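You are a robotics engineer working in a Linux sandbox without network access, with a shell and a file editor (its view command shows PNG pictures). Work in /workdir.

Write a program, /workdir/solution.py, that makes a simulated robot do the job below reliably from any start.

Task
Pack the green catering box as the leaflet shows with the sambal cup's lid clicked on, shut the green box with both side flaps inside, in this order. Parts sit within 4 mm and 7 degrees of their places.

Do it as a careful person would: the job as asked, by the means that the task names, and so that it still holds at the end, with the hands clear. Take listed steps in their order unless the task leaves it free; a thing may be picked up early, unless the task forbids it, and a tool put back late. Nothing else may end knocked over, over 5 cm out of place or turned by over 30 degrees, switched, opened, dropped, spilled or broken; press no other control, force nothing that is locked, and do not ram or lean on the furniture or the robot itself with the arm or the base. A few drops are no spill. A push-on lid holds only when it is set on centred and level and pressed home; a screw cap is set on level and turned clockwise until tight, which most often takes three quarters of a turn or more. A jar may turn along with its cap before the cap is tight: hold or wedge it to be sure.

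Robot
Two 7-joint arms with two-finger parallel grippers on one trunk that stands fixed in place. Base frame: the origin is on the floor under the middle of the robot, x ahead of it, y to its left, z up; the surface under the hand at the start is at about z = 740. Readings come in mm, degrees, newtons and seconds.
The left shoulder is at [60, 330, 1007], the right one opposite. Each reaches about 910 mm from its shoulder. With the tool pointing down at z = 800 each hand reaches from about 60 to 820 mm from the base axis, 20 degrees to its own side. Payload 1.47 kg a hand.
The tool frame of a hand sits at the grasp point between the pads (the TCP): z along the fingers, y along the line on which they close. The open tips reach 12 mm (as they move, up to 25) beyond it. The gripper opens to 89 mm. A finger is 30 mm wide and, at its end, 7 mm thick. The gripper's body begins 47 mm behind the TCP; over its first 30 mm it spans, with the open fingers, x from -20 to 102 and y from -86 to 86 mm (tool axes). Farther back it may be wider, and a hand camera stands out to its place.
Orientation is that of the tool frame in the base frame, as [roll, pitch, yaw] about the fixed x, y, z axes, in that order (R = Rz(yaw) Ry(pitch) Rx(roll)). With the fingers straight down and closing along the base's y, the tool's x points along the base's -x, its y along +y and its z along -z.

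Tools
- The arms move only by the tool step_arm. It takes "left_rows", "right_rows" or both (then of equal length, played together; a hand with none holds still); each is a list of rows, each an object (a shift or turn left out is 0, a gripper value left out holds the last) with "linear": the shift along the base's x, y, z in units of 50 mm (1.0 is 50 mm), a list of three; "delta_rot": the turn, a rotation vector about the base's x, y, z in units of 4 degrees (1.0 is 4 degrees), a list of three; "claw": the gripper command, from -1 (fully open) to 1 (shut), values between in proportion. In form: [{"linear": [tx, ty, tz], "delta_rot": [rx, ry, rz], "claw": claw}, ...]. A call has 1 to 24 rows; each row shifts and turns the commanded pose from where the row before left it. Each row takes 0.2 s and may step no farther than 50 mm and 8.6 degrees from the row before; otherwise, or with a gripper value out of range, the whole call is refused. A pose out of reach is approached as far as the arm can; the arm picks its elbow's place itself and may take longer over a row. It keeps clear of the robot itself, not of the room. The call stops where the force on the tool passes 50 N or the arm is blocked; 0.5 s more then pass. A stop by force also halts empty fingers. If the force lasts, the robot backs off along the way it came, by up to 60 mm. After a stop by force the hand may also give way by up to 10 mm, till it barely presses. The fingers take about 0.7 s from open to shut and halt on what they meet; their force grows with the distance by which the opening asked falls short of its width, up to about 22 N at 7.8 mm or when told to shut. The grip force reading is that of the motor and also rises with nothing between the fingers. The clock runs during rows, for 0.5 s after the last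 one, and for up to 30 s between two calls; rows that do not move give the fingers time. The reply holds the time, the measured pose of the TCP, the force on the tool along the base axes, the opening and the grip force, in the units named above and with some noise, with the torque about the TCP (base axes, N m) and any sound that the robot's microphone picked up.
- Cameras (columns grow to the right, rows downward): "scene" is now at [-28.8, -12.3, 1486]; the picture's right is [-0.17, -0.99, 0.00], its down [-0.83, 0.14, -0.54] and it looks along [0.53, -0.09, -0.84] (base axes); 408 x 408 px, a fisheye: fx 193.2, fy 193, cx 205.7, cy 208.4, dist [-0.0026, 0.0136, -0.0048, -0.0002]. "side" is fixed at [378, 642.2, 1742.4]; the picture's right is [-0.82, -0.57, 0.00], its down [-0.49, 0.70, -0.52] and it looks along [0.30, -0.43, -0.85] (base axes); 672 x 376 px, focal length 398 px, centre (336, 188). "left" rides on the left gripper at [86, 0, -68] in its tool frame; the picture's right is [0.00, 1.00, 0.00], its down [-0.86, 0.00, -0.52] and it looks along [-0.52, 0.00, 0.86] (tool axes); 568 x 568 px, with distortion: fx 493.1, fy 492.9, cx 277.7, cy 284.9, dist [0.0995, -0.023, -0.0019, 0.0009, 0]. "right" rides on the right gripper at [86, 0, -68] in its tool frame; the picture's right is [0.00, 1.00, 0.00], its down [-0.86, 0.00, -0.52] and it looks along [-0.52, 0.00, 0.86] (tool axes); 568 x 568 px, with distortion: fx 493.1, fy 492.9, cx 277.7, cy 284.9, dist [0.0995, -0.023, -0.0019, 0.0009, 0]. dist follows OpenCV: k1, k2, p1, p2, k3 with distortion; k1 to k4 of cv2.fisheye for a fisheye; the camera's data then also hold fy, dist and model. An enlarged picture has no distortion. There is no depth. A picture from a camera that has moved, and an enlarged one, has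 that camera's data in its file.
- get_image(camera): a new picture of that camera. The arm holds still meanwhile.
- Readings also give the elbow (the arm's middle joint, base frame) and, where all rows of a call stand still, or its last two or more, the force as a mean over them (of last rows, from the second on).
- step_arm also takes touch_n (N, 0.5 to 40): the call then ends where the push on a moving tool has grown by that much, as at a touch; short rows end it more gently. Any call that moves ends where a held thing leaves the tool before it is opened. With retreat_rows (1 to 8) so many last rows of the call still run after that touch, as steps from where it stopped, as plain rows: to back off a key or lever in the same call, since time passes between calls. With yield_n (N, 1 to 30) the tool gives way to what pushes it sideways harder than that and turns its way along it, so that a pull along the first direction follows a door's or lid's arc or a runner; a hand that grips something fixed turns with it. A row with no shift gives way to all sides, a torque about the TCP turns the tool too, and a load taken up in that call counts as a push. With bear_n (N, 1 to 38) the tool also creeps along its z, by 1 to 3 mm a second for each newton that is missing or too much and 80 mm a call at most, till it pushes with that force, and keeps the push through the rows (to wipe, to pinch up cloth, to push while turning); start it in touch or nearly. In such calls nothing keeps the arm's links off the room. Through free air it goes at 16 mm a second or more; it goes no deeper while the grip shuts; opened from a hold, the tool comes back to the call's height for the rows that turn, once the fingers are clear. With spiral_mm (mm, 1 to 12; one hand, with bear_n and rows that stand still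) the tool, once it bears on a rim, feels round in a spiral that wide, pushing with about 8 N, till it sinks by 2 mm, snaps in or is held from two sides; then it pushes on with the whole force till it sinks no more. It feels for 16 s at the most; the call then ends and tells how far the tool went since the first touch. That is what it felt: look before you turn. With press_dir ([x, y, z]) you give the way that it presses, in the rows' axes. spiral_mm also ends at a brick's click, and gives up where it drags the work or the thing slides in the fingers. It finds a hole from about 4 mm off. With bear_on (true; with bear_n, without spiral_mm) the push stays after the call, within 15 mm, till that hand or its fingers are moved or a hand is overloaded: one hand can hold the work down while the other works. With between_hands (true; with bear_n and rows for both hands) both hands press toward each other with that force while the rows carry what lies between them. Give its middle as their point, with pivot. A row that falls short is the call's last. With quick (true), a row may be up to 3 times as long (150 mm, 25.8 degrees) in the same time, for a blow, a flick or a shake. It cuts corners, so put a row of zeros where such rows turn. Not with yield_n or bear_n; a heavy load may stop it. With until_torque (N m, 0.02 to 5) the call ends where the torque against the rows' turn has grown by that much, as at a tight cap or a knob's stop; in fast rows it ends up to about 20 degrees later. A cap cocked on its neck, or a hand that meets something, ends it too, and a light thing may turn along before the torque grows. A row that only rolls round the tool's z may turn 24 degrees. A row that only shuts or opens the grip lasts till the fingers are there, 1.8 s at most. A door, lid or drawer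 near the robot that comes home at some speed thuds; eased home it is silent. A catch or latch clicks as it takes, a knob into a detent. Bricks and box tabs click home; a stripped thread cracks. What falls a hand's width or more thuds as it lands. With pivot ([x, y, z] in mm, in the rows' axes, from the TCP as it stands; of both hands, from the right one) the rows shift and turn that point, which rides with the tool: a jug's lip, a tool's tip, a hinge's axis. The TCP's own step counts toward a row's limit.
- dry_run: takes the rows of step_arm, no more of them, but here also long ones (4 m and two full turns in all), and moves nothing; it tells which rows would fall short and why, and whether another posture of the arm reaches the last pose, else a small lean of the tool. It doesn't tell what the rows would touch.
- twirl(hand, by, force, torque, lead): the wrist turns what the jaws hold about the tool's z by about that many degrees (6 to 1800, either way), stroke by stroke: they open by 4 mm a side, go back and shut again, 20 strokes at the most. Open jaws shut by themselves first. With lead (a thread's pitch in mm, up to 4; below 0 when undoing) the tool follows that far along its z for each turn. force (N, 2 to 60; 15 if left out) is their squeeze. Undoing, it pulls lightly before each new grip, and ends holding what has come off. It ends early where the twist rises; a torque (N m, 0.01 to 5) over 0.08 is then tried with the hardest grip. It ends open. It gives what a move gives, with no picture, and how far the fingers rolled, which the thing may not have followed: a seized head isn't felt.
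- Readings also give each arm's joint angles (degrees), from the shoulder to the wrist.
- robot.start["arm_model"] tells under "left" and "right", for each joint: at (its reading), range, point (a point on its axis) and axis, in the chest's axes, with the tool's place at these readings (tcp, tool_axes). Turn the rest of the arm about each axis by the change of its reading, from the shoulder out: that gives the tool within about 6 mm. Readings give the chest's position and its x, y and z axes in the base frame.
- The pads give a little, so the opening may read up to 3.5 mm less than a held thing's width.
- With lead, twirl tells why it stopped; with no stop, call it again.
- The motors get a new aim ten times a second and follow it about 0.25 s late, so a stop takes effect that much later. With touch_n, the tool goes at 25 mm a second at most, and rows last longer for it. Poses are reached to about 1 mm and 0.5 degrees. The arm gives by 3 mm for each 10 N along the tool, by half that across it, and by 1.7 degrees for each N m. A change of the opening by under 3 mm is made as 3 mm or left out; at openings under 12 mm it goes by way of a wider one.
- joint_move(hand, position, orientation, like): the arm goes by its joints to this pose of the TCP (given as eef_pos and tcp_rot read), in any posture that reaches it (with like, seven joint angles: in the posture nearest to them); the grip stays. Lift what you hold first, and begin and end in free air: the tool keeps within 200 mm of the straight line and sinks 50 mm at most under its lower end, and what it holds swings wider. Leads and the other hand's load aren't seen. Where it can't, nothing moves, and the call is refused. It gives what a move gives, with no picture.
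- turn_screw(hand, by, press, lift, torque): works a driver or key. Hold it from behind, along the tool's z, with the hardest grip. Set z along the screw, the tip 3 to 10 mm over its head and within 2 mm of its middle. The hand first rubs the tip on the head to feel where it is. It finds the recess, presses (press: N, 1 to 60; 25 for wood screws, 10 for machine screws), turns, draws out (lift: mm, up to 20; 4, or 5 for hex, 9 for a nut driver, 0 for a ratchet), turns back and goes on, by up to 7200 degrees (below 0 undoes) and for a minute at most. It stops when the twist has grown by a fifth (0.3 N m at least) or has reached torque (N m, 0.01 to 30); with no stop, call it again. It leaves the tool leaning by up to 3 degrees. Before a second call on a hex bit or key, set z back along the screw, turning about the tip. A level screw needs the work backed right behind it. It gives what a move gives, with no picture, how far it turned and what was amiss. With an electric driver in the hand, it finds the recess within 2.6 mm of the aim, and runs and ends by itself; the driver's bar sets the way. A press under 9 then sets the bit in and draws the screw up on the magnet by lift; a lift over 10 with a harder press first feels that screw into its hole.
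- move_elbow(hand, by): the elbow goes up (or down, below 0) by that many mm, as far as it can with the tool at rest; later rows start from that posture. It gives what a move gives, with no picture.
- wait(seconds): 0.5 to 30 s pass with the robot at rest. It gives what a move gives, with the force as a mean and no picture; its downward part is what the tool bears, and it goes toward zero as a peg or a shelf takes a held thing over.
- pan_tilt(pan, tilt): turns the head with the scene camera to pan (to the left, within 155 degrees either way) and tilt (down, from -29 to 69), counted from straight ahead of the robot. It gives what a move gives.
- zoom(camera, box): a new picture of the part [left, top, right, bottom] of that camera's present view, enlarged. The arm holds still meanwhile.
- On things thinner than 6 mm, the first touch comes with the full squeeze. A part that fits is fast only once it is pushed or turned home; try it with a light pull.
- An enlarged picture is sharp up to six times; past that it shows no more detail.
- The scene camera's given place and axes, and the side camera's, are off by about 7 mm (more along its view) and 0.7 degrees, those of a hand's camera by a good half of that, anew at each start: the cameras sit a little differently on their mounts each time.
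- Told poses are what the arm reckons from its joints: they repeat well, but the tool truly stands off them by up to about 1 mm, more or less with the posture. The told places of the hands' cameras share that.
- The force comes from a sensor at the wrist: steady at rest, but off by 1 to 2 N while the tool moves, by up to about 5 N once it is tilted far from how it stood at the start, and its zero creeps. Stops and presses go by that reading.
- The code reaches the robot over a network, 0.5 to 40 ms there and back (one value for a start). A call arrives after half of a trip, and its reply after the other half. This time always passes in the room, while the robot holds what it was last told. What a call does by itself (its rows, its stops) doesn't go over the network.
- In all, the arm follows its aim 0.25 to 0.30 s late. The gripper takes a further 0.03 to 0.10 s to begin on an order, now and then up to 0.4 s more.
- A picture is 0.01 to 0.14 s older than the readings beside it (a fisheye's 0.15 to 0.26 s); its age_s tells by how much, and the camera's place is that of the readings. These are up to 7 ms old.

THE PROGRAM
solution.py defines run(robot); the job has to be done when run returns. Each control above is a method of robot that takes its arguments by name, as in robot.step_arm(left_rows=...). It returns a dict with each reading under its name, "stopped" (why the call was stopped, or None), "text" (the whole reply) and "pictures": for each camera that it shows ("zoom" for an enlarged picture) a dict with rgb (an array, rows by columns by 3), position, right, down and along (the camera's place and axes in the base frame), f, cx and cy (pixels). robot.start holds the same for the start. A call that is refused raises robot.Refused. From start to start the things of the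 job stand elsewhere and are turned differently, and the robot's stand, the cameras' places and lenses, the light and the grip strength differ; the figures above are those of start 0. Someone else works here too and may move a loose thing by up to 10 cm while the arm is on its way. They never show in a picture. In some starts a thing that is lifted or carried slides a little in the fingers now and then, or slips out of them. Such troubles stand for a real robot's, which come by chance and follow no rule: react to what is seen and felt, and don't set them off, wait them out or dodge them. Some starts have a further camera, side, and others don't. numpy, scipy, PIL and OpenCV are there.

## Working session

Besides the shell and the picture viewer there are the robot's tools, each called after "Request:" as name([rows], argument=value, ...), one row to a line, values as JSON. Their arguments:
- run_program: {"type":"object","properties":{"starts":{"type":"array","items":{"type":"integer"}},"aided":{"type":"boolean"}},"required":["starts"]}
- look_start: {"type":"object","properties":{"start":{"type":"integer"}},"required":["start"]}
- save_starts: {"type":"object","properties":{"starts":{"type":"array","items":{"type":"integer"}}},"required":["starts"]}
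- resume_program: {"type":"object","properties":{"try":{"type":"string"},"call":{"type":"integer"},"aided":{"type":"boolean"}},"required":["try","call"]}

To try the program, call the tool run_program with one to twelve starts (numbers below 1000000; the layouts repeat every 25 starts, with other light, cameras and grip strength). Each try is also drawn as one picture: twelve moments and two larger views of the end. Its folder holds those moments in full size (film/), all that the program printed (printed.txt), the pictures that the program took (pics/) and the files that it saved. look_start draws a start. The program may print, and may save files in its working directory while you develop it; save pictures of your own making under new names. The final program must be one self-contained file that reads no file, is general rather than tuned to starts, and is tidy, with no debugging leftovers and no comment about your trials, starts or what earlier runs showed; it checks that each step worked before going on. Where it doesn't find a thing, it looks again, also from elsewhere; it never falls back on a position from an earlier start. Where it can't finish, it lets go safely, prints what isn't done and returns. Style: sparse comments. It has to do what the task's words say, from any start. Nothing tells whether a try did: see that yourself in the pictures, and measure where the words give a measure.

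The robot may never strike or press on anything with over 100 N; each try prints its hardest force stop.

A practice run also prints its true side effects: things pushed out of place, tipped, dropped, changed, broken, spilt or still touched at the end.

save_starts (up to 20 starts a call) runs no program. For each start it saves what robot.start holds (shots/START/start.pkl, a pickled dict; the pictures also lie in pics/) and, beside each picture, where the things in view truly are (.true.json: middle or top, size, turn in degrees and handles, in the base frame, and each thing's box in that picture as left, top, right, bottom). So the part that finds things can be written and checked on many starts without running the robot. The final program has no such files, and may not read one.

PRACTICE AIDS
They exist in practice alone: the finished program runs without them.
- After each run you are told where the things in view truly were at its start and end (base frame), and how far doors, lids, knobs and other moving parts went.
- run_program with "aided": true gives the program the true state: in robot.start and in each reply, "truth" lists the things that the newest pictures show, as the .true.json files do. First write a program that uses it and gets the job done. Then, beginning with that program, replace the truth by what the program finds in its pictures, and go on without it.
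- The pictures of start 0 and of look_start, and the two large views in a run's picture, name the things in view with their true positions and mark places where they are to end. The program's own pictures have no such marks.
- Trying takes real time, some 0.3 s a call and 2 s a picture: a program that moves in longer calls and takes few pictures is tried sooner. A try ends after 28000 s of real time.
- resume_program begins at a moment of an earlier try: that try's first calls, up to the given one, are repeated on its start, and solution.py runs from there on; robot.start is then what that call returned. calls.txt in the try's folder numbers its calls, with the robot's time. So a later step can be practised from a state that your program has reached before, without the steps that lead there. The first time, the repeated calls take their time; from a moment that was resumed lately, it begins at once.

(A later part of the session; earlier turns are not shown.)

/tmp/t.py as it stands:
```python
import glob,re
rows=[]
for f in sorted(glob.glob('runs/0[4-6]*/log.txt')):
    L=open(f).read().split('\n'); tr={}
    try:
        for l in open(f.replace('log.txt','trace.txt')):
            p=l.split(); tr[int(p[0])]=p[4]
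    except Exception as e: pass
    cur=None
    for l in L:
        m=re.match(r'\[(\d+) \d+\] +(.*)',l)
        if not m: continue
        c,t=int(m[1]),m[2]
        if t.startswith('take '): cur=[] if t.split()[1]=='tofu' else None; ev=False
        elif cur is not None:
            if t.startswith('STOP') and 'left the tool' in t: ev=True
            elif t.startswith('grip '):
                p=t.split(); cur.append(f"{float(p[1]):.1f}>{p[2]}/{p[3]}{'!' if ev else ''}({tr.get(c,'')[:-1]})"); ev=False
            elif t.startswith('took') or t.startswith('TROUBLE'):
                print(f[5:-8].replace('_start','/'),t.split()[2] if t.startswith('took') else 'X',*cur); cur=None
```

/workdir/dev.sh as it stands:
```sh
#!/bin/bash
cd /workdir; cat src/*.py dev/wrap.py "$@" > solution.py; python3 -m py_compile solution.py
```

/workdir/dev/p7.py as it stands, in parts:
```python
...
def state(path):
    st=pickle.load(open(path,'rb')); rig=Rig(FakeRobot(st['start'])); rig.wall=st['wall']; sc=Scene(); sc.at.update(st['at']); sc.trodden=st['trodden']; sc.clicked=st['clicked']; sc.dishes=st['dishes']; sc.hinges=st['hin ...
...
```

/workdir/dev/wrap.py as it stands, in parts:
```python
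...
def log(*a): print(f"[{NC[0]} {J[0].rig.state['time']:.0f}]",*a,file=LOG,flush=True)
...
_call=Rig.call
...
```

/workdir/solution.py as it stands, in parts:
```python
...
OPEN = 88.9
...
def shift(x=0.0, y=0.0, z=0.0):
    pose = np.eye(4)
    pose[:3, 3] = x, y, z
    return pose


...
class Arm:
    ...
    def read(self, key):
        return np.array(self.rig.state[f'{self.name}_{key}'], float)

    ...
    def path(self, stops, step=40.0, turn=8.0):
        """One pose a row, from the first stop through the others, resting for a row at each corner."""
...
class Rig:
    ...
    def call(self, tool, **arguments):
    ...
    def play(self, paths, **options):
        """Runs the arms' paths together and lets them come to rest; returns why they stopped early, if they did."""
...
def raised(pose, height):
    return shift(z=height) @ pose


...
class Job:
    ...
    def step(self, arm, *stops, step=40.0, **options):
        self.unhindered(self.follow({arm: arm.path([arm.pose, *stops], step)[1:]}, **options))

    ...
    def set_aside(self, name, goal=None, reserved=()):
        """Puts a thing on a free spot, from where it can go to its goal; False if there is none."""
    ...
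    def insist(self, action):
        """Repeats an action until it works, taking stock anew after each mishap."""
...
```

View /tmp/t163.png

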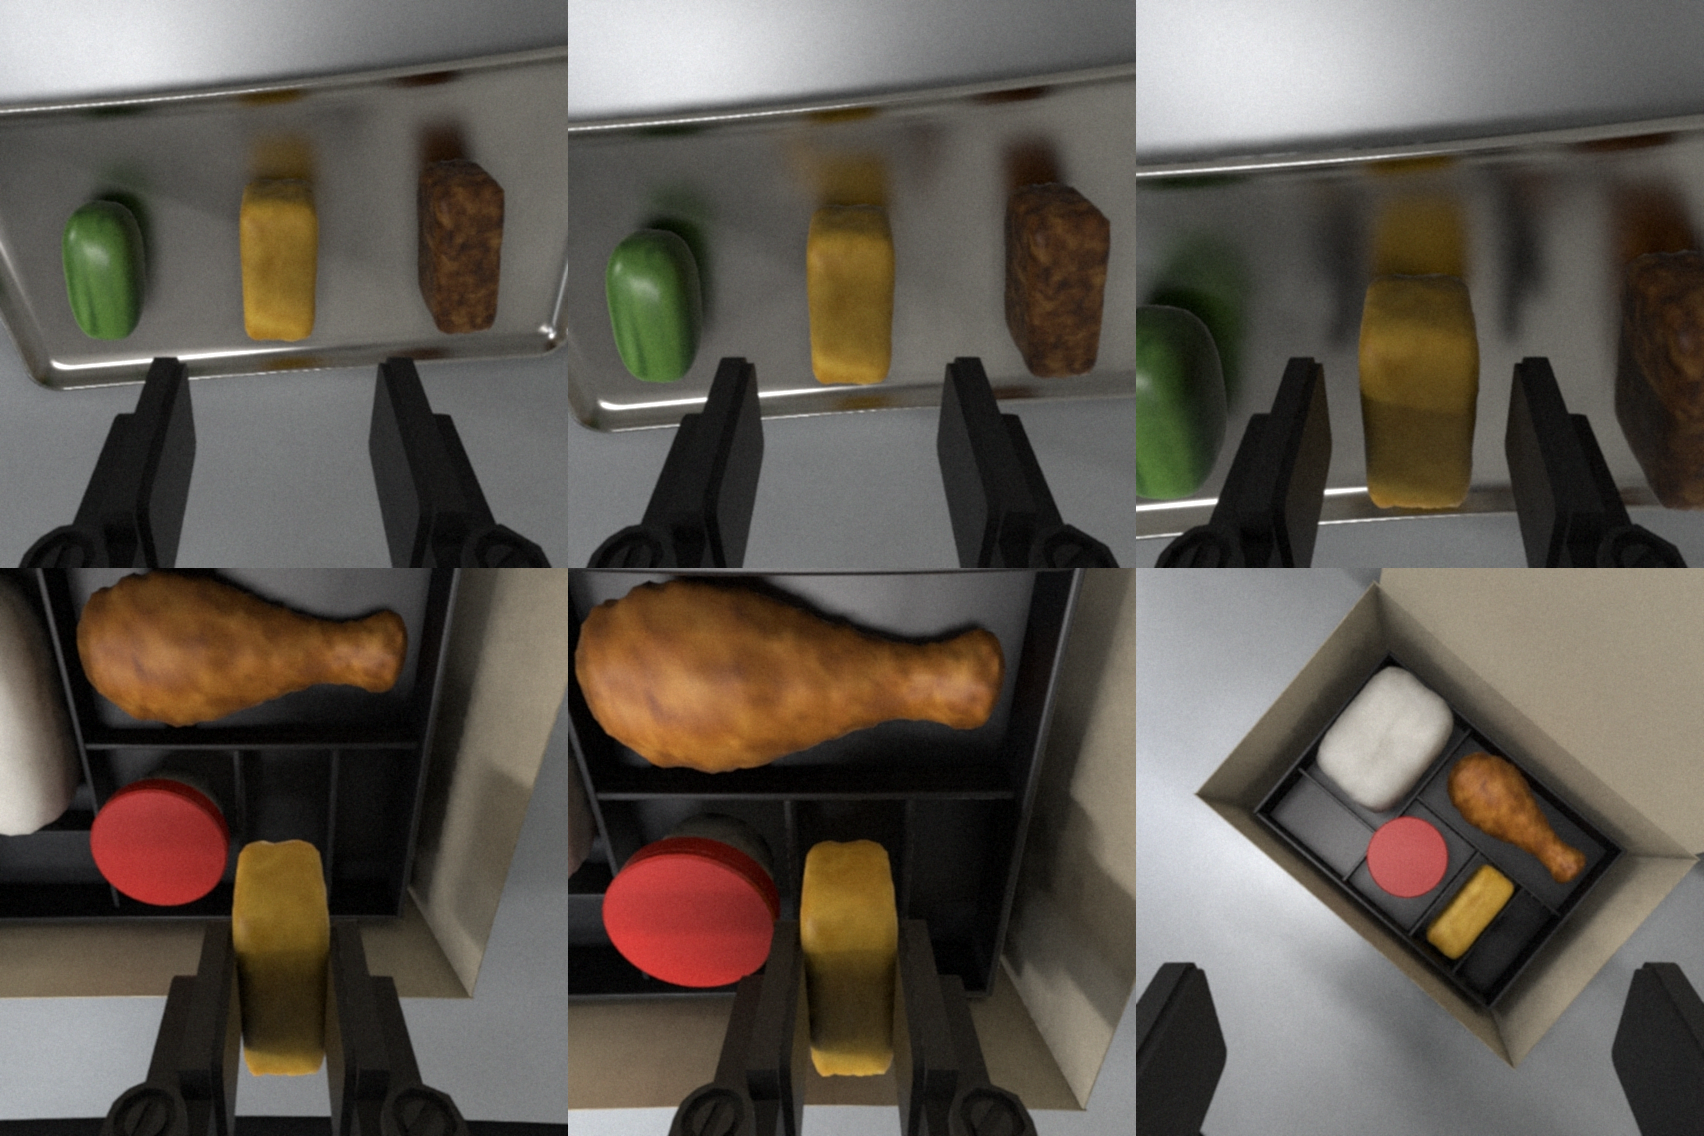

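```bash
cd /workdir; export OMP_NUM_THREADS=1; timeout 100 python3 /tmp/t.py 2>&1 | grep "^0[56]" | cut -c1-130 | tail -75
```

```text
053/64 270/26 25.8>25.6/0.4(1.0) 23.6>23.7/0.1!(1.5) 21.7>21.6/2.2(0.9)
055/41 90/0 25.8>26.0/0.1(1.1)
055/52 90/0 25.8>26.0/0.5(1.0) 22.0>22.0/2.0!(1.2)
055/56 90/0 25.8>25.6/0.4(1.4) 23.6>23.6/1.5(0.9)
055/58 270/12 25.8>25.9/0.1(1.1) 23.9>23.6/1.1(1.3)
055/62 90/12 25.8>25.5/0.1(1.0) 23.5>23.3/1.7(1.3)
055/66 90/0 25.8>25.9/0.0(1.2) 23.9>23.7/1.0(1.3)
055/70 270/12 25.8>26.4/0.0(1.0) 24.4>23.8/1.1(1.3)
056/41 90/0 25.8>26.0/0.0(1.1)
056/57 270/12 25.8>25.7/0.1(1.1) 23.7>23.1/1.5(1.3)
056/59 90/0 25.8>25.8/0.0(1.0) 23.8>23.6/1.3(1.4)
056/59 90/0 25.8>25.5/0.1(1.0) 23.5>23.2/1.9(0.9)
056/60 90/0 25.8>25.7/0.6(1.2) 23.7>24.0/0.1!(1.4) 22.0>21.6/1.0(1.2)
056/61 270/12 25.8>25.7/0.1(1.0) 23.7>23.1/1.5(1.2)
056/63 90/0 25.8>25.5/0.1(1.0) 23.5>23.1/1.7(1.0)
056/65 270/26 25.8>26.0/0.1(1.0)
057/41 90/0 25.8>25.5/0.2(1.1) 23.5>23.2/2.0(1.4)
057/43 270/20 25.8>25.6/0.8(1.0) 23.6>23.5/1.8(0.7)
057/67 90/0 25.8>25.7/0.6(1.0) 23.7>23.1/1.8(0.9)
057/69 270/20 25.8>25.8/0.0(1.0) 23.8>23.6/1.9(0.7)
057/72 90/0 25.8>25.6/0.1(1.0) 23.6>23.2/1.5(1.2)
057/73 270/12 25.8>25.6/0.1(1.0) 23.6>23.6/1.3(1.3)
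057/74 90/0 25.8>25.5/1.2(1.0)
062/100 90/0 25.8>25.6/0.1(1.2) 23.6>23.0/1.8(1.0)
062/101 90/0 25.8>26.0/0.2(1.1)
062/102 90/0 25.8>25.5/0.3(1.1) 23.5>23.5/1.6(0.9)
062/103 90/0 25.8>25.5/0.3(1.1) 23.5>23.4/2.1(1.3)
062/104 270/12 25.8>25.6/0.1(0.9) 23.6>23.6/1.3(1.2)
062/105 90/0 25.8>25.9/0.6(1.0) 23.9>23.7/1.6(1.4)
062/106 90/0 25.8>26.0/0.2(1.0)
062/107 270/12 25.8>25.6/0.7(1.0) 23.6>23.6/1.4(0.9)
062/108 270/12 25.8>26.0/0.2(1.0)
062/109 90/0 25.8>25.7/0.4(1.0) 23.7>26.0/0.0!(1.3) 21.1>21.2/2.2(0.9)
062/109 90/0 25.8>26.0/0.1(1.0) 21.6>21.9/1.1(1.5)
063/111 270/12 25.8>25.7/0.0(1.1) 23.7>24.6/0.4!(1.3) 22.6>22.6/0.1!(1.3) 21.0>21.1/2.8(1.0)
063/112 90/12 25.8>25.6/0.2(1.0) 23.6>23.0/1.5(1.0)
063/113 90/0 25.8>26.4/0.4(1.0) 24.4>23.7/1.5(0.9)
063/114 270/26 25.8>26.0/0.1(1.2) 22.4>22.0/2.0!(0.7)
063/115 270/26 25.8>26.0/0.1(1.1)
063/118 270/20 25.8>25.9/0.5(1.0) 23.9>23.7/1.2(0.7)
063/119 90/20 25.8>26.0/0.8(1.0)
063/120 270/12 25.8>26.4/0.1(1.2) 24.4>23.5/1.3(1.3)
065/110 90/0 25.8>25.9/1.3(1.0)
065/110 90/0 25.8>25.9/0.0(1.0) 23.9>23.7/1.2(1.4)
065/117 90/0 25.8>26.0/0.0(1.0)
065/119 270/20 25.8>25.6/0.8(1.0) 23.6>23.5/1.3(1.0)
065/121 90/0 25.8>26.0/0.0(1.4)
065/122 90/0 25.8>25.6/0.8(1.1)
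065/122 90/0 25.8>26.0/0.2(1.1) 22.4>22.8/0.0!(1.3) 21.2>23.7/0.1!(1.5) 18.9>19.6/2.7!(1.4)
065/123 90/0 25.8>26.1/0.3(1.1) 24.1>23.8/1.6(1.0)
065/124 90/0 25.8>26.0/0.1(1.3)
065/125 90/0 25.8>25.9/0.0(1.0) 23.9>23.5/1.6(0.7)
065/126 90/0 25.8>26.0/0.1(1.0)
065/127 90/0 25.8>26.1/0.2(1.2) 24.1>24.2/2.2(0.7)
065/129 90/0 25.8>26.2/0.1(1.0) 24.2>23.7/1.8(1.4)
066/4 X
066/4 180/0 54.6>48.4/6.9(1.2)
066/5 0/38 54.6>55.1/0.5(1.0) 53.1>52.8/1.2(1.0)
066/5 0/52 54.6>54.8/0.1(1.2) 52.8>53.5/0.4!(1.4) 51.5>52.1/1.2(1.5)
066/5 0/38 54.6>54.8/0.5(1.0) 52.8>53.1/1.1(1.6)
066/5 0/52 54.6>54.8/0.0(1.0) 52.8>52.8/0.4!(1.1)
066/5 0/52 54.6>55.1/0.8(1.0) 53.1>52.5/1.2(1.0)
066/5 0/-12 54.6>55.1/0.9(1.0) 53.1>52.8/1.3(1.0)
067/130 90/0 25.8>25.9/0.4(1.1) 23.9>23.8/0.6!(1.2)
067/131 90/0 25.8>25.9/0.3(1.0) 23.9>24.1/0.1!(1.2) 22.1>22.3/0.1!(1.8) 21.0>21.6/1.2!(1.5) 19.2>19.4/3.1(1.0)
067/132 270/12 25.8>25.6/0.1(1.0) 23.6>23.2/1.4(1.0)
067/133 90/12 25.8>25.9/1.1(1.0) 23.6>23.6/2.0(1.0)
067/134 90/0 25.8>25.9/0.0(1.0) 23.9>23.7/2.0(0.7)
067/135 90/0 25.8>26.1/0.1(1.0) 24.1>23.8/1.3(1.1)
067/136 90/12 25.8>25.7/0.8(1.0) 23.7>23.2/2.0(0.9)
067/137 90/12 25.8>26.0/0.1(0.9)
067/138 90/0 25.8>25.9/0.2(1.0) 23.9>23.6/1.3(1.0)
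067/139 270/26 25.8>25.5/0.1(1.0) 23.5>23.2/1.4(1.3)
067/140 270/26 25.8>26.0/0.0(1.1)
067/142 90/0 25.8>26.1/0.0(1.0) 24.1>23.5/1.3(1.2)
```

```bash
cd /workdir; cat dev/x7.py; for r in 049 050 051; do grep -h "CYC\|cycle" runs/${r}_*/log.txt | cut -c1-900 | head -8; done; ls runs | grep "^0\(49\|5[0-3]\)" | tr '\n' ' '
```

```text
def claw(w): return float(np.clip(1-2*w/OPEN,-1,1))
def rows(job,arm,rs,**k):
    t=job.rig.state['time']; r=job.rig.call('step_arm',**{f'{arm.name}_rows':rs},**k)
    return f"{r['time']-t:.1f}/{arm.width:.1f}/{arm.read('finger_force'):.1f}"+('!' if r['stopped'] else '')
LONG=[False]
def close_on(job,arm,name,grip):
    out=[]; dice=np.random.default_rng(1)
    for i in range(25):
        if LONG[0]:
            rows(job,arm,[{'claw':claw(59)}]); _time.sleep(dice.uniform(0,0.1))
            out.append(rows(job,arm,[{'claw':claw(50)}]))
        else:
            rows(job,arm,[{'claw':claw(34)}]); a=rows(job,arm,[{'claw':claw(25.8)}]); _time.sleep(dice.uniform(0,0.1))
            out.append(a[:9]+rows(job,arm,[{'claw':claw(23.8)}]))
    print(LONG,*out)
    raise Trouble('done')
Job.close_on=close_on
_grasps=grasps
def grasps(name):
    poses,d=_grasps(name)
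    if name=='tofu' and LONG[0]: return np.array([pinch((0,0,14.5),h,lean,52) for h in (0,180) for lean in LEANS]),d
    return poses,d
def _run(robot):
    job=Job(robot); job.survey()
    LONG[0]=round(TR['tofu']['centre'][0]) not in (747,651,638)
    if LONG[0]: GRIP['tofu']=Grip(52,72,50,58,shift(0,0,10))
    with contextlib.suppress(Trouble): job.set_aside('tofu')
    TR.clear()
049_start11 049_start42 049_start9 050_start11 050_start42 050_start9 051_start38 051_start42 051_start9 052_start11 052_start3 052_start38 052_start42 052_start7 052_start9 053_start38 053_start41 053_start42 053_start43 053_start52 053_start54 053_start55 053_start64 
```

```bash
cd /workdir; for r in 049 050 051 052; do d=$(ls -d runs/${r}_* | head -1); echo "=== $r"; grep -A16 "^def close_on(job" $d/solution.py | cut -c1-200 | head -18; for d in runs/${r}_*; do echo "$d: $(grep -v '^t=' $d/printed.txt | cut -c1-700)"; done; done
```

```text
=== 049
def close_on(job,arm,name,grip):
    for top,low,n in ((44,35.5,12),(34.5,26,12),(32.5,24,12),(31.5,23,15),(30,21.5,40)):
        out=[]
        for i in range(n):
            rows(job,arm,[{'claw':claw(top)}])
            out.append(rows(job,arm,[{'claw':claw(low)}]))
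            if low<22 and arm.read('finger_force')<1: break
        print(top,low,*out)
    raise RuntimeError('done')
Job.close_on=close_on
def _run(robot):
    job=Job(robot); job.survey(); job.set_aside('tofu')
runs/049_start11: 44 35.5 0.9/35.3/0.0 0.9/35.3/0.0 0.9/35.3/0.0 0.9/35.3/0.1 0.9/35.3/0.0 0.9/35.3/0.2 0.9/35.3/0.2 0.9/35.3/0.0 0.9/35.3/0.0 0.9/35.3/0.0 0.9/35.3/0.1 0.9/35.3/0.1
34.5 26 0.9/26.4/0.5 0.9/26.4/0.1 0.9/26.4/0.2 0.9/26.4/0.1 0.9/26.4/0.0 0.9/26.4/0.0 0.9/26.4/0.0 1.1/26.4/0.1 0.9/26.4/0.0 0.9/26.4/0.1 0.9/26.4/0.0 0.9/26.4/0.0
32.5 24 1.4/23.9/0.0! 1.0/24.5/0.4 1.0/24.5/0.8 1.0/23.9/0.7 1.0/24.5/0.8 1.0/24.5/0.1 1.0/24.5/0.0 1.0/23.9/0.6 1.0/24.5/1.0 1.0/24.5/0.5 1.2/24.5/0.0 1.0/23.9/0.9
31.5 23 1.0/23.2/0.7 1.5/23.2/0.0! 1.5/22.9/0.0! 0.9/23.2/0.4 0.9/23.6/0.4 0.9/23.6/0.4 0.9/23.2/0.6 0.9/23.6/1.1 0.9/23.6/0.5 0.9/22.9/0.8 0.9/23.6/0.5 0.9/23.6/0.1 0.9/22.9/0.7 0.9/23.2/0.7 0.9/23.6/0.5
30 21.5 0.9/22.0/1.0 0.9/21.7/1.8 1.1/21.1/2.3 0.9/21.7/1.0 1.1/21.1/2.5 0.9/21.7/1.3 1.1/21.1/1.8 0.9/21.7/1.5 1.1/21.1/2.3 0.9/21.7/1.3 1.1/21.1/1.9 0.9/21.7/1.4 1.1/21.1/1.3 0.9/21.7/1.3 1.1/21.1/2.0 0.9/22.0/1.6 1.1/21.1/2.0 0.9/22.0/1.8 1.1/21.1/2.0 0.9/22.0/1.3 1.1/21.1/1.8 0.9/22.0/1.9 1.1/21.1/1.8 0.9/22.0/1.1 1.1/21.1/2.1 0.9/21.7/1.3 1.1/21.1/2.3 0.9/21.7/1.4 1.5/22.3/1.5! 1.0/22.0/1.4 1.0/21.7/1.1 1.2/21.1/1.6 1.0/21.7/1.0 1.2/21.1/1.8 1.0/21.7/1.6 1.2/21.1/1.9 1.0/21.7/1.7 1.0/20.5/14.4 0.9/22.0/1.2 1.4/22.3/1.5!
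", line 2019, in g
    try: r=f(self,*a,**k)
           ~^^^^^^^^^^^^^
  File "solution.py", line 1592, in take
    if not self.close_on(arm, name, way.grip):
           ~~~~~~~~~~~~~^^^^^^^^^^^^^^^^^^^^^
  File "solution.py", line 2110, in close_on
    raise RuntimeError('done')
RuntimeError: done
runs/049_start42: 44 35.5 1.2/35.6/0.1 0.9/35.6/0.2 1.0/35.6/0.0 0.9/35.6/0.1 1.0/35.6/0.1 1.0/35.6/0.0 0.9/35.6/0.0 1.0/35.6/0.0 1.0/35.6/0.0 1.0/35.6/0.1 1.0/35.6/0.0 0.9/35.6/0.1
34.5 26 1.0/25.7/0.1 0.9/25.7/0.0 1.0/25.7/0.0 1.0/25.7/0.0 1.0/25.7/0.0 1.0/25.7/0.1 0.9/25.7/0.2 1.0/25.7/0.0 1.0/25.7/0.0 1.1/25.7/0.0 1.0/25.7/0.1 0.9/25.7/0.1
32.5 24 1.0/24.1/0.2 1.2/22.8/1.6 1.0/24.1/1.1 1.5/24.1/0.0! 0.9/24.4/0.7 1.0/24.4/0.4 1.0/24.4/0.0 1.0/24.4/0.1 1.0/24.4/0.1 0.9/24.4/0.1 1.0/24.4/0.1 1.0/24.4/0.0
31.5 23 1.5/23.1/0.0! 0.9/23.1/0.1 1.0/23.1/0.0 0.9/23.1/0.1 1.0/23.1/0.0 1.0/23.1/0.0 0.9/23.1/0.0 1.0/23.1/0.1 0.9/23.1/0.0 1.0/23.1/0.0 1.0/23.1/0.1 0.9/23.1/0.1 1.0/23.1/0.0 1.0/23.1/0.2 1.0/23.1/0.0
30 21.5 1.0/21.4/1.3 1.1/20.5/1.9 1.0/21.4/1.3 1.5/21.4/0.8!
", line 2019, in g
    try: r=f(self,*a,**k)
           ~^^^^^^^^^^^^^
  File "solution.py", line 1592, in take
    if not self.close_on(arm, name, way.grip):
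           ~~~~~~~~~~~~~^^^^^^^^^^^^^^^^^^^^^
  File "solution.py", line 2110, in close_on
    raise RuntimeError('done')
RuntimeError: done
runs/049_start9: 44 35.5 1.0/35.2/0.2 0.9/35.2/0.1 1.1/35.2/0.1 1.0/35.2/0.0 1.0/35.2/0.1 0.9/35.2/0.0 1.0/35.2/0.2 1.0/35.2/0.0 1.0/35.2/0.0 0.9/35.2/0.1 1.0/35.2/0.0 1.0/35.2/0.0
34.5 26 0.9/26.4/0.1 1.0/26.4/0.1 1.0/26.4/0.1 0.9/26.4/0.0 1.2/26.4/0.1 1.0/26.4/0.0 1.0/26.4/0.1 0.9/26.4/0.0 1.0/26.4/0.0 1.0/26.4/0.2 0.9/26.4/0.1 1.0/26.4/0.0
32.5 24 1.2/23.2/1.5 1.5/24.0/0.1! 1.0/24.4/0.3 0.9/24.4/0.2 1.0/24.0/1.5 1.0/24.4/0.5 0.9/24.4/0.7 0.9/24.4/0.0 1.0/24.0/1.3 0.9/24.4/0.7 0.9/24.4/0.4 1.0/24.4/0.1
31.5 23 1.5/22.8/0.6! 1.0/23.2/0.6 0.9/23.6/0.7 1.0/23.6/0.8 1.0/23.2/1.0 1.0/23.6/0.7 0.9/22.8/0.5 1.0/23.2/0.8 1.0/23.6/1.4 0.9/23.2/1.1 0.9/23.6/0.6 1.0/23.6/0.9 1.0/23.2/0.2 1.1/23.6/1.4 1.0/23.6/0.8
30 21.5 1.2/21.6/1.7 0.9/22.0/1.2 1.4/21.2/2.3 1.0/22.0/1.8 1.1/21.2/2.8 1.0/22.0/1.7 1.2/21.2/1.9 1.0/22.0/1.3 1.5/22.4/1.0! 1.0/22.0/1.3 1.6/22.0/0.9!
", line 2019, in g
    try: r=f(self,*a,**k)
           ~^^^^^^^^^^^^^
  File "solution.py", line 1592, in take
    if not self.close_on(arm, name, way.grip):
           ~~~~~~~~~~~~~^^^^^^^^^^^^^^^^^^^^^
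  File "solution.py", line 2110, in close_on
    raise RuntimeError('done')
RuntimeError: done
=== 050
def close_on(job,arm,name,grip):
    x=round(TR['tofu']['centre'][0]); kind=0 if x<700 else 1 if x<760 else 2
    out=[]
    for i in range(45):
        rows(job,arm,[{'claw':claw(30)}])
        if kind==0: out.append(rows(job,arm,[{'claw':claw(19)}]))
        if kind==1: out.append(rows(job,arm,[{'claw':claw(21.5),'linear':[0,0,0.004*(-1)**i]}]))
        if kind==2: out.append(rows(job,arm,[{'claw':claw(w),'linear':[0,0,0.004*(-1)**(i+k)]} for k,w in enumerate((29,28,27,26,25,24,23,22,21))]))
    print(kind,*out)
    raise Trouble('done')
Job.close_on=close_on
def _run(robot):
    job=Job(robot); job.survey()
    with contextlib.suppress(Trouble): job.set_aside('tofu')
runs/050_start11: 2 2.4/22.0/3.8 2.6/22.0/3.3 2.4/22.0/4.0 2.6/22.0/3.6 2.6/22.0/3.6 2.6/22.0/3.7 2.4/22.0/3.6 2.6/22.3/2.5 2.6/22.3/3.0 2.4/21.7/3.1 2.6/22.0/2.5 2.4/21.7/3.6 2.4/22.0/3.4 2.4/22.0/3.3 2.6/21.7/3.5 2.6/22.0/3.1 2.4/21.7/3.3 2.4/21.7/3.5 2.6/22.0/2.5 2.4/21.7/3.5 2.4/22.0/3.0 2.6/21.7/3.4 3.4/21.1/0.1! 2.9/21.7/0.5 2.4/22.0/0.0 2.9/21.1/0.8 2.3/21.7/0.2 2.9/21.7/0.8 2.4/22.3/0.0 2.9/20.8/1.4 2.3/21.1/0.8 2.3/21.7/0.3 2.9/20.5/1.5 2.9/21.7/0.8 2.9/21.1/1.1 2.3/21.7/0.5 2.3/21.7/1.0 2.3/20.8/0.5 2.3/21.1/1.1 2.9/21.7/0.5 2.9/21.1/1.2 2.3/21.7/0.8 2.8/20.8/1.2 2.4/21.1/1.0 2.3/21.7/1.3
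runs/050_start42: 1 1.9/22.1/1.3! 1.2/20.8/2.1 1.4/21.4/0.7! 1.0/22.1/1.4 1.0/22.4/1.0 1.0/21.4/1.6 1.0/22.1/0.9 0.9/21.1/1.0 1.0/21.4/0.9 1.0/22.1/1.2 1.0/21.1/1.0 1.0/21.4/0.9 0.9/22.1/0.7 1.0/21.1/0.7 1.0/21.4/1.0 1.0/22.4/1.0 1.0/21.4/0.9 0.9/22.1/1.0 1.0/22.4/1.2 0.9/21.4/1.0 1.0/22.1/0.7 1.0/22.4/0.7 0.9/21.4/0.8 1.0/22.1/0.6 0.9/22.4/0.8 1.0/21.4/0.3 1.0/22.1/1.1 0.9/22.4/0.7 1.0/21.4/0.7 1.0/22.1/1.0 1.0/22.4/1.4 1.0/21.4/1.1 0.9/22.1/1.3 1.0/22.4/0.4 1.0/21.4/1.3 1.0/22.1/0.7 1.0/22.4/0.8 0.9/21.4/1.4 1.0/22.1/1.2 1.0/22.4/1.2 1.0/22.1/1.2 1.0/22.1/0.3 0.9/21.1/0.5 1.0/22.1/1.0 0.9/22.1/1.1
runs/050_start9: 0 2.1/20.8/4.6 1.5/20.4/5.7 1.7/22.8/0.1 1.0/20.0/3.0 1.0/20.0/2.4 1.5/20.0/1.1! 1.0/19.6/1.4 1.1/18.8/2.4 0.9/19.6/1.4 1.0/17.6/17.8 1.0/19.2/1.3 1.1/18.8/2.3 1.1/16.0/18.2 0.9/19.2/0.6 1.5/19.2/0.1! 0.9/19.6/1.1 1.0/19.2/1.1 1.4/19.6/0.8 1.0/19.2/1.3 0.9/19.6/0.4 1.0/20.0/1.2 1.0/19.2/1.3 0.9/19.6/0.8 0.9/19.2/0.6 1.0/19.6/0.6 1.0/20.0/0.7 0.9/19.2/1.3 1.0/19.6/0.7 1.0/18.8/0.9 0.9/19.6/0.4 0.9/20.0/0.9 1.0/19.2/0.8 1.0/19.6/1.0 0.9/19.2/0.7 1.2/19.6/1.3 1.0/20.0/0.7 0.9/19.2/1.0 0.9/19.6/0.9 1.0/19.2/1.7 1.0/19.6/0.8 0.9/20.0/1.1 1.0/19.2/0.9 1.2/19.6/1.4 0.9/19.2/0.5 0.9/19.6/0.8
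=== 051
def close_on(job,arm,name,grip):
    out=[]; dice=np.random.default_rng(1)
    for i in range(25):
        rows(job,arm,[{'claw':claw(30)}]); _time.sleep(dice.uniform(0,0.1))
        out.append(rows(job,arm,[{'claw':claw(w),'linear':[0,0,0.004*(-1)**(i+k)]} for k,w in enumerate((29,28,27,26,25,24,23,22,21))]))
        if arm.read('finger_force')<1: break
    print(*out)
    raise Trouble('done')
Job.close_on=close_on
def _run(robot):
    job=Job(robot); job.survey()
    with contextlib.suppress(Trouble): job.set_aside('tofu')
    TR.clear()
runs/051_start38: 2.4/18.3/18.6 2.4/21.1/1.3 3.0/20.7/0.1!
runs/051_start42: 2.4/21.4/4.1 2.5/18.8/18.5 2.4/21.1/1.0 3.0/21.1/0.3!
runs/051_start9: 2.4/22.0/3.6 2.6/22.0/4.2 2.6/21.6/3.9 2.7/22.0/3.7 2.4/21.6/4.2 2.6/22.0/3.4 2.4/22.0/4.4 2.6/21.6/4.1 2.4/22.0/3.5 3.3/21.6/1.9! 3.0/21.2/1.4 3.2/20.8/1.7 2.4/21.2/0.9
=== 052
def close_on(job,arm,name,grip):
    out=[]; dice=np.random.default_rng(1)
    for i in range(25):
        if LONG[0]:
            rows(job,arm,[{'claw':claw(59)}]); _time.sleep(dice.uniform(0,0.1))
            out.append(rows(job,arm,[{'claw':claw(50)}]))
        else:
            rows(job,arm,[{'claw':claw(34)}]); a=rows(job,arm,[{'claw':claw(25.8)}]); _time.sleep(dice.uniform(0,0.1))
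            out.append(a[:9]+rows(job,arm,[{'claw':claw(23.8)}]))
    print(LONG,*out)
    raise Trouble('done')
Job.close_on=close_on
_grasps=grasps
def grasps(name):
    poses,d=_grasps(name)
    if name=='tofu' and LONG[0]: return np.array([pinch((0,0,14.5),h,lean,52) for h in (0,180) for lean in LEANS]),d
    return poses,d
runs/052_start11: [True] 1.2/50.8/1.5 1.0/50.5/2.1 1.5/51.1/1.0! 1.0/50.5/1.3 1.0/50.5/1.7 1.2/49.3/2.5 1.7/51.1/0.8! 1.0/50.8/2.1 1.0/50.5/2.0 1.6/50.5/1.5! 1.1/50.5/2.0 1.6/50.8/1.7! 1.2/50.5/1.4 1.5/51.5/2.7! 1.6/52.4/0.7! 1.2/48.7/2.4 1.2/50.5/1.3 1.2/48.7/2.2 1.0/50.5/1.3 1.6/52.7/0.4! 1.1/50.5/2.0 1.2/49.6/1.9 1.2/49.6/1.4 2.3/51.1/0.0! 1.1/50.5/1.6
runs/052_start3: [True] 1.0/50.8/1.7 1.1/50.5/1.6 0.9/50.8/1.2 1.0/50.5/1.5 1.5/50.5/1.2 1.5/50.8/1.8 1.7/50.5/2.1 1.7/50.5/1.2 1.0/50.5/2.1 1.1/50.8/5.2 1.0/50.5/1.1 1.6/50.5/0.7 1.0/50.8/1.5 1.0/50.5/1.6 1.0/50.8/1.5 1.0/50.5/1.3 1.0/50.0/1.1 1.0/50.8/1.8 0.9/50.5/1.8 1.1/50.8/3.6 1.1/50.5/0.9 1.2/50.5/8.6 1.0/50.5/1.3 2.0/50.5/1.6 1.0/50.8/1.3
runs/052_start38: [False] 1.0/26.1/1.3/23.8/1.9 1.0/25.7/1.0/23.0/1.5 1.0/26.1/1.3/23.8/1.5 1.0/25.7/1.0/23.8/1.4 1.0/25.7/1.0/23.0/2.1 0.9/26.1/0.8/23.8/1.6 0.9/25.7/1.4/23.8/1.4 1.0/25.7/0.9/23.0/1.7 0.9/26.1/0.8/23.8/1.5 0.9/25.7/1.3/23.8/1.2 1.0/25.7/1.0/23.0/1.8 1.0/26.1/1.3/23.8/0.8 1.0/25.7/1.3/23.8/1.9 1.0/25.7/0.8/23.0/1.7 1.0/26.1/1.3/23.8/1.7 1.0/25.7/1.3/23.8/1.6 1.0/25.7/0.9/23.0/1.7 0.9/26.1/1.3/23.8/1.7 0.9/25.7/1.3/23.0/1.4 0.9/25.7/1.0/23.0/1.8 1.0/26.1/1.3/23.8/1.0 0.9/25.7/1.0/23.8/1.9 1.0/25.7/1.0/23.0/2.0 0.9/26.5/1.4/24.2/1.1 1.0/25.7/1.4/23.8/1.5
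runs/052_start42: [False] 1.0/25.7/1.4/23.8/1.5 0.9/25.7/1.1/23.1/1.7 0.9/26.1/0.8/23.8/1.2 1.0/25.7/1.4/23.1/1.7 1.0/26.4/0.8/24.1/1.1 1.0/25.7/1.3/23.8/1.6 0.9/25.7/1.1/23.1/1.8 0.9/26.1/1.4/23.8/1.4 0.9/25.7/1.1/23.1/1.8 1.0/25.7/1.0/23.1/1.8 0.9/26.1/1.4/23.8/1.4 1.0/25.7/0.8/23.1/1.7 1.0/25.7/1.0/23.1/2.0 1.0/26.1/0.8/23.8/1.5 1.0/25.7/1.3/23.1/2.0 1.0/26.4/0.8/23.8/1.4 1.0/25.7/1.3/23.8/1.3 1.0/25.7/1.0/23.1/2.0 0.9/26.1/0.8/23.8/1.7 1.0/25.7/1.3/23.1/1.1 0.9/25.7/1.1/23.1/1.8 0.9/26.1/1.4/23.8/1.2 1.0/25.7/1.4/23.1/1.7 1.0/25.7/1.1/23.1/2.0 0.9/26.1/0.9/23.8/1.0
runs/052_start7: [True] 1.0/50.4/2.0 1.7/50.4/0.9! 1.6/50.4/1.6! 1.6/50.4/1.6! 0.9/50.8/1.5 1.0/50.4/1.2 1.0/50.8/1.6 1.0/50.0/1.4 1.1/50.4/1.0 1.0/50.0/1.4 1.0/50.4/0.9 1.8/50.4/1.4! 1.9/50.8/1.3! 1.0/50.0/1.7 1.0/50.4/1.1 1.0/50.0/0.9 1.0/50.4/1.0 1.8/50.8/1.0! 1.0/50.0/0.8 1.0/50.4/1.2 1.1/48.0/13.4 1.0/50.0/0.8 1.0/50.4/0.7 1.7/50.0/0.5! 1.1/50.4/1.6
runs/052_start9: [False] 1.4/26.0/1.7/24.0/0.1! 1.0/26.0/0.9/23.2/0.3 1.0/25.2/0.8/25.2/0.0 0.9/25.2/0.9/25.2/0.0 1.0/25.2/0.8/25.2/0.1 0.9/25.2/0.9/25.2/0.0 1.0/25.2/0.8/25.2/0.0 1.0/25.2/0.8/25.2/0.1 0.9/25.2/0.8/25.2/0.1 1.0/25.2/0.7/25.2/0.1 1.0/25.2/0.8/25.2/0.0 1.0/25.2/0.8/25.2/0.1 1.0/25.2/0.8/25.2/0.1 1.1/25.2/0.9/25.2/0.0 0.9/25.2/0.8/25.2/0.1 1.0/25.2/0.8/25.2/0.0 1.0/25.2/0.8/25.2/0.1 0.9/26.4/1.4/23.2/0.4 0.9/25.2/0.8/25.2/0.2 0.9/25.2/0.8/25.2/0.1 1.0/25.2/0.8/25.2/0.1 1.0/25.2/0.8/25.2/0.0 1.0/25.2/0.8/25.2/0.1 0.9/25.2/0.9/25.2/0.0 0.9/25.2/0.9/25.2/0.1
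```

```bash
cd /workdir; cat > dev/x12.py <<'E'
# ---- dev only: what holds the tofu after a grip event
WALL[0]=520
def claw(w): return float(np.clip(1-2*w/OPEN,-1,1))
def go(job,arm,w):
    t=job.rig.state['time']; r=_call(job.rig,'step_arm',**{f'{arm.name}_rows':[{'claw':claw(w)}]})
    return f"{arm.width:.1f}/{arm.read('finger_force'):.1f}({r['time']-t:.1f})"+('!' if r['stopped'] else '')
def mean(job,arm):
    f=[]
    for _ in range(3): _call(job.rig,'wait',seconds=0.5); f.append(float(arm.read('finger_force')))
    return f"={np.mean(f):.1f}"
def cycle(job,arm):
    a=go(job,arm,25.8); _call(job.rig,'wait',seconds=0.5)
    return a+'>'+go(job,arm,arm.width-2)
def close_on(job,arm,name,grip):
    out=[]; home=arm.pose
    for i in range(14):
        out.append(cycle(job,arm)); 
        if '!' in out[-1]: break
        go(job,arm,44)
    else: out.append(go(job,arm,25.8)+go(job,arm,20.3)+'forced')
    log('CYCLES',len(out),*out); log('  after',mean(job,arm))
    go(job,arm,44)
    for x,z in ((0,0),(0,0),(9,0),(0,4),(-9,0),(0,0)):
        job.rig.call('wait',seconds=0.5); job.rig.call('get_image',camera=arm.name); c0=np.array(TR['tofu']['centre'],float)
        at=shift(*(c0-C0[0])*(1,1,0))@home@shift(x,0,z); job.step(arm,at); c=cycle(job,arm)+mean(job,arm)
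        up=raised(at,20); job.rig.play({arm:arm.path([arm.pose,up],20)}); job.rig.play({arm:arm.path([arm.pose,up@shift(0,12,0),up],28)})
        job.rig.call('get_image',camera=arm.name); c1=np.array(TR['tofu']['centre'],float)
        log('TRY',x,z,c,'rose',c1[2]-c0[2],'tilt',TR['tofu']['tilt'],arm.width,arm.read('finger_force'))
        if c1[2]-c0[2]<10: go(job,arm,44)
        job.rig.play({arm:arm.path([arm.pose,raised(at,0.7)],10)},touch_n=3); go(job,arm,44)
    job.step(arm,raised(home,90))
    raise KeyError
C0=[0]
def _run(robot):
    job=Job(robot); job.insist(job.survey)
    def first(job,arm,name,grip):
        C0[0]=np.array(TR['tofu']['centre'],float); close_on(job,arm,name,grip)
    Job.close_on=first
    try: job.insist(lambda: job.set_aside('tofu'))
    except (KeyError,Trouble) as e: log('END',repr(e))
    TR.clear()
E
./dev.sh dev/x12.py
```

```text
(no output)
```

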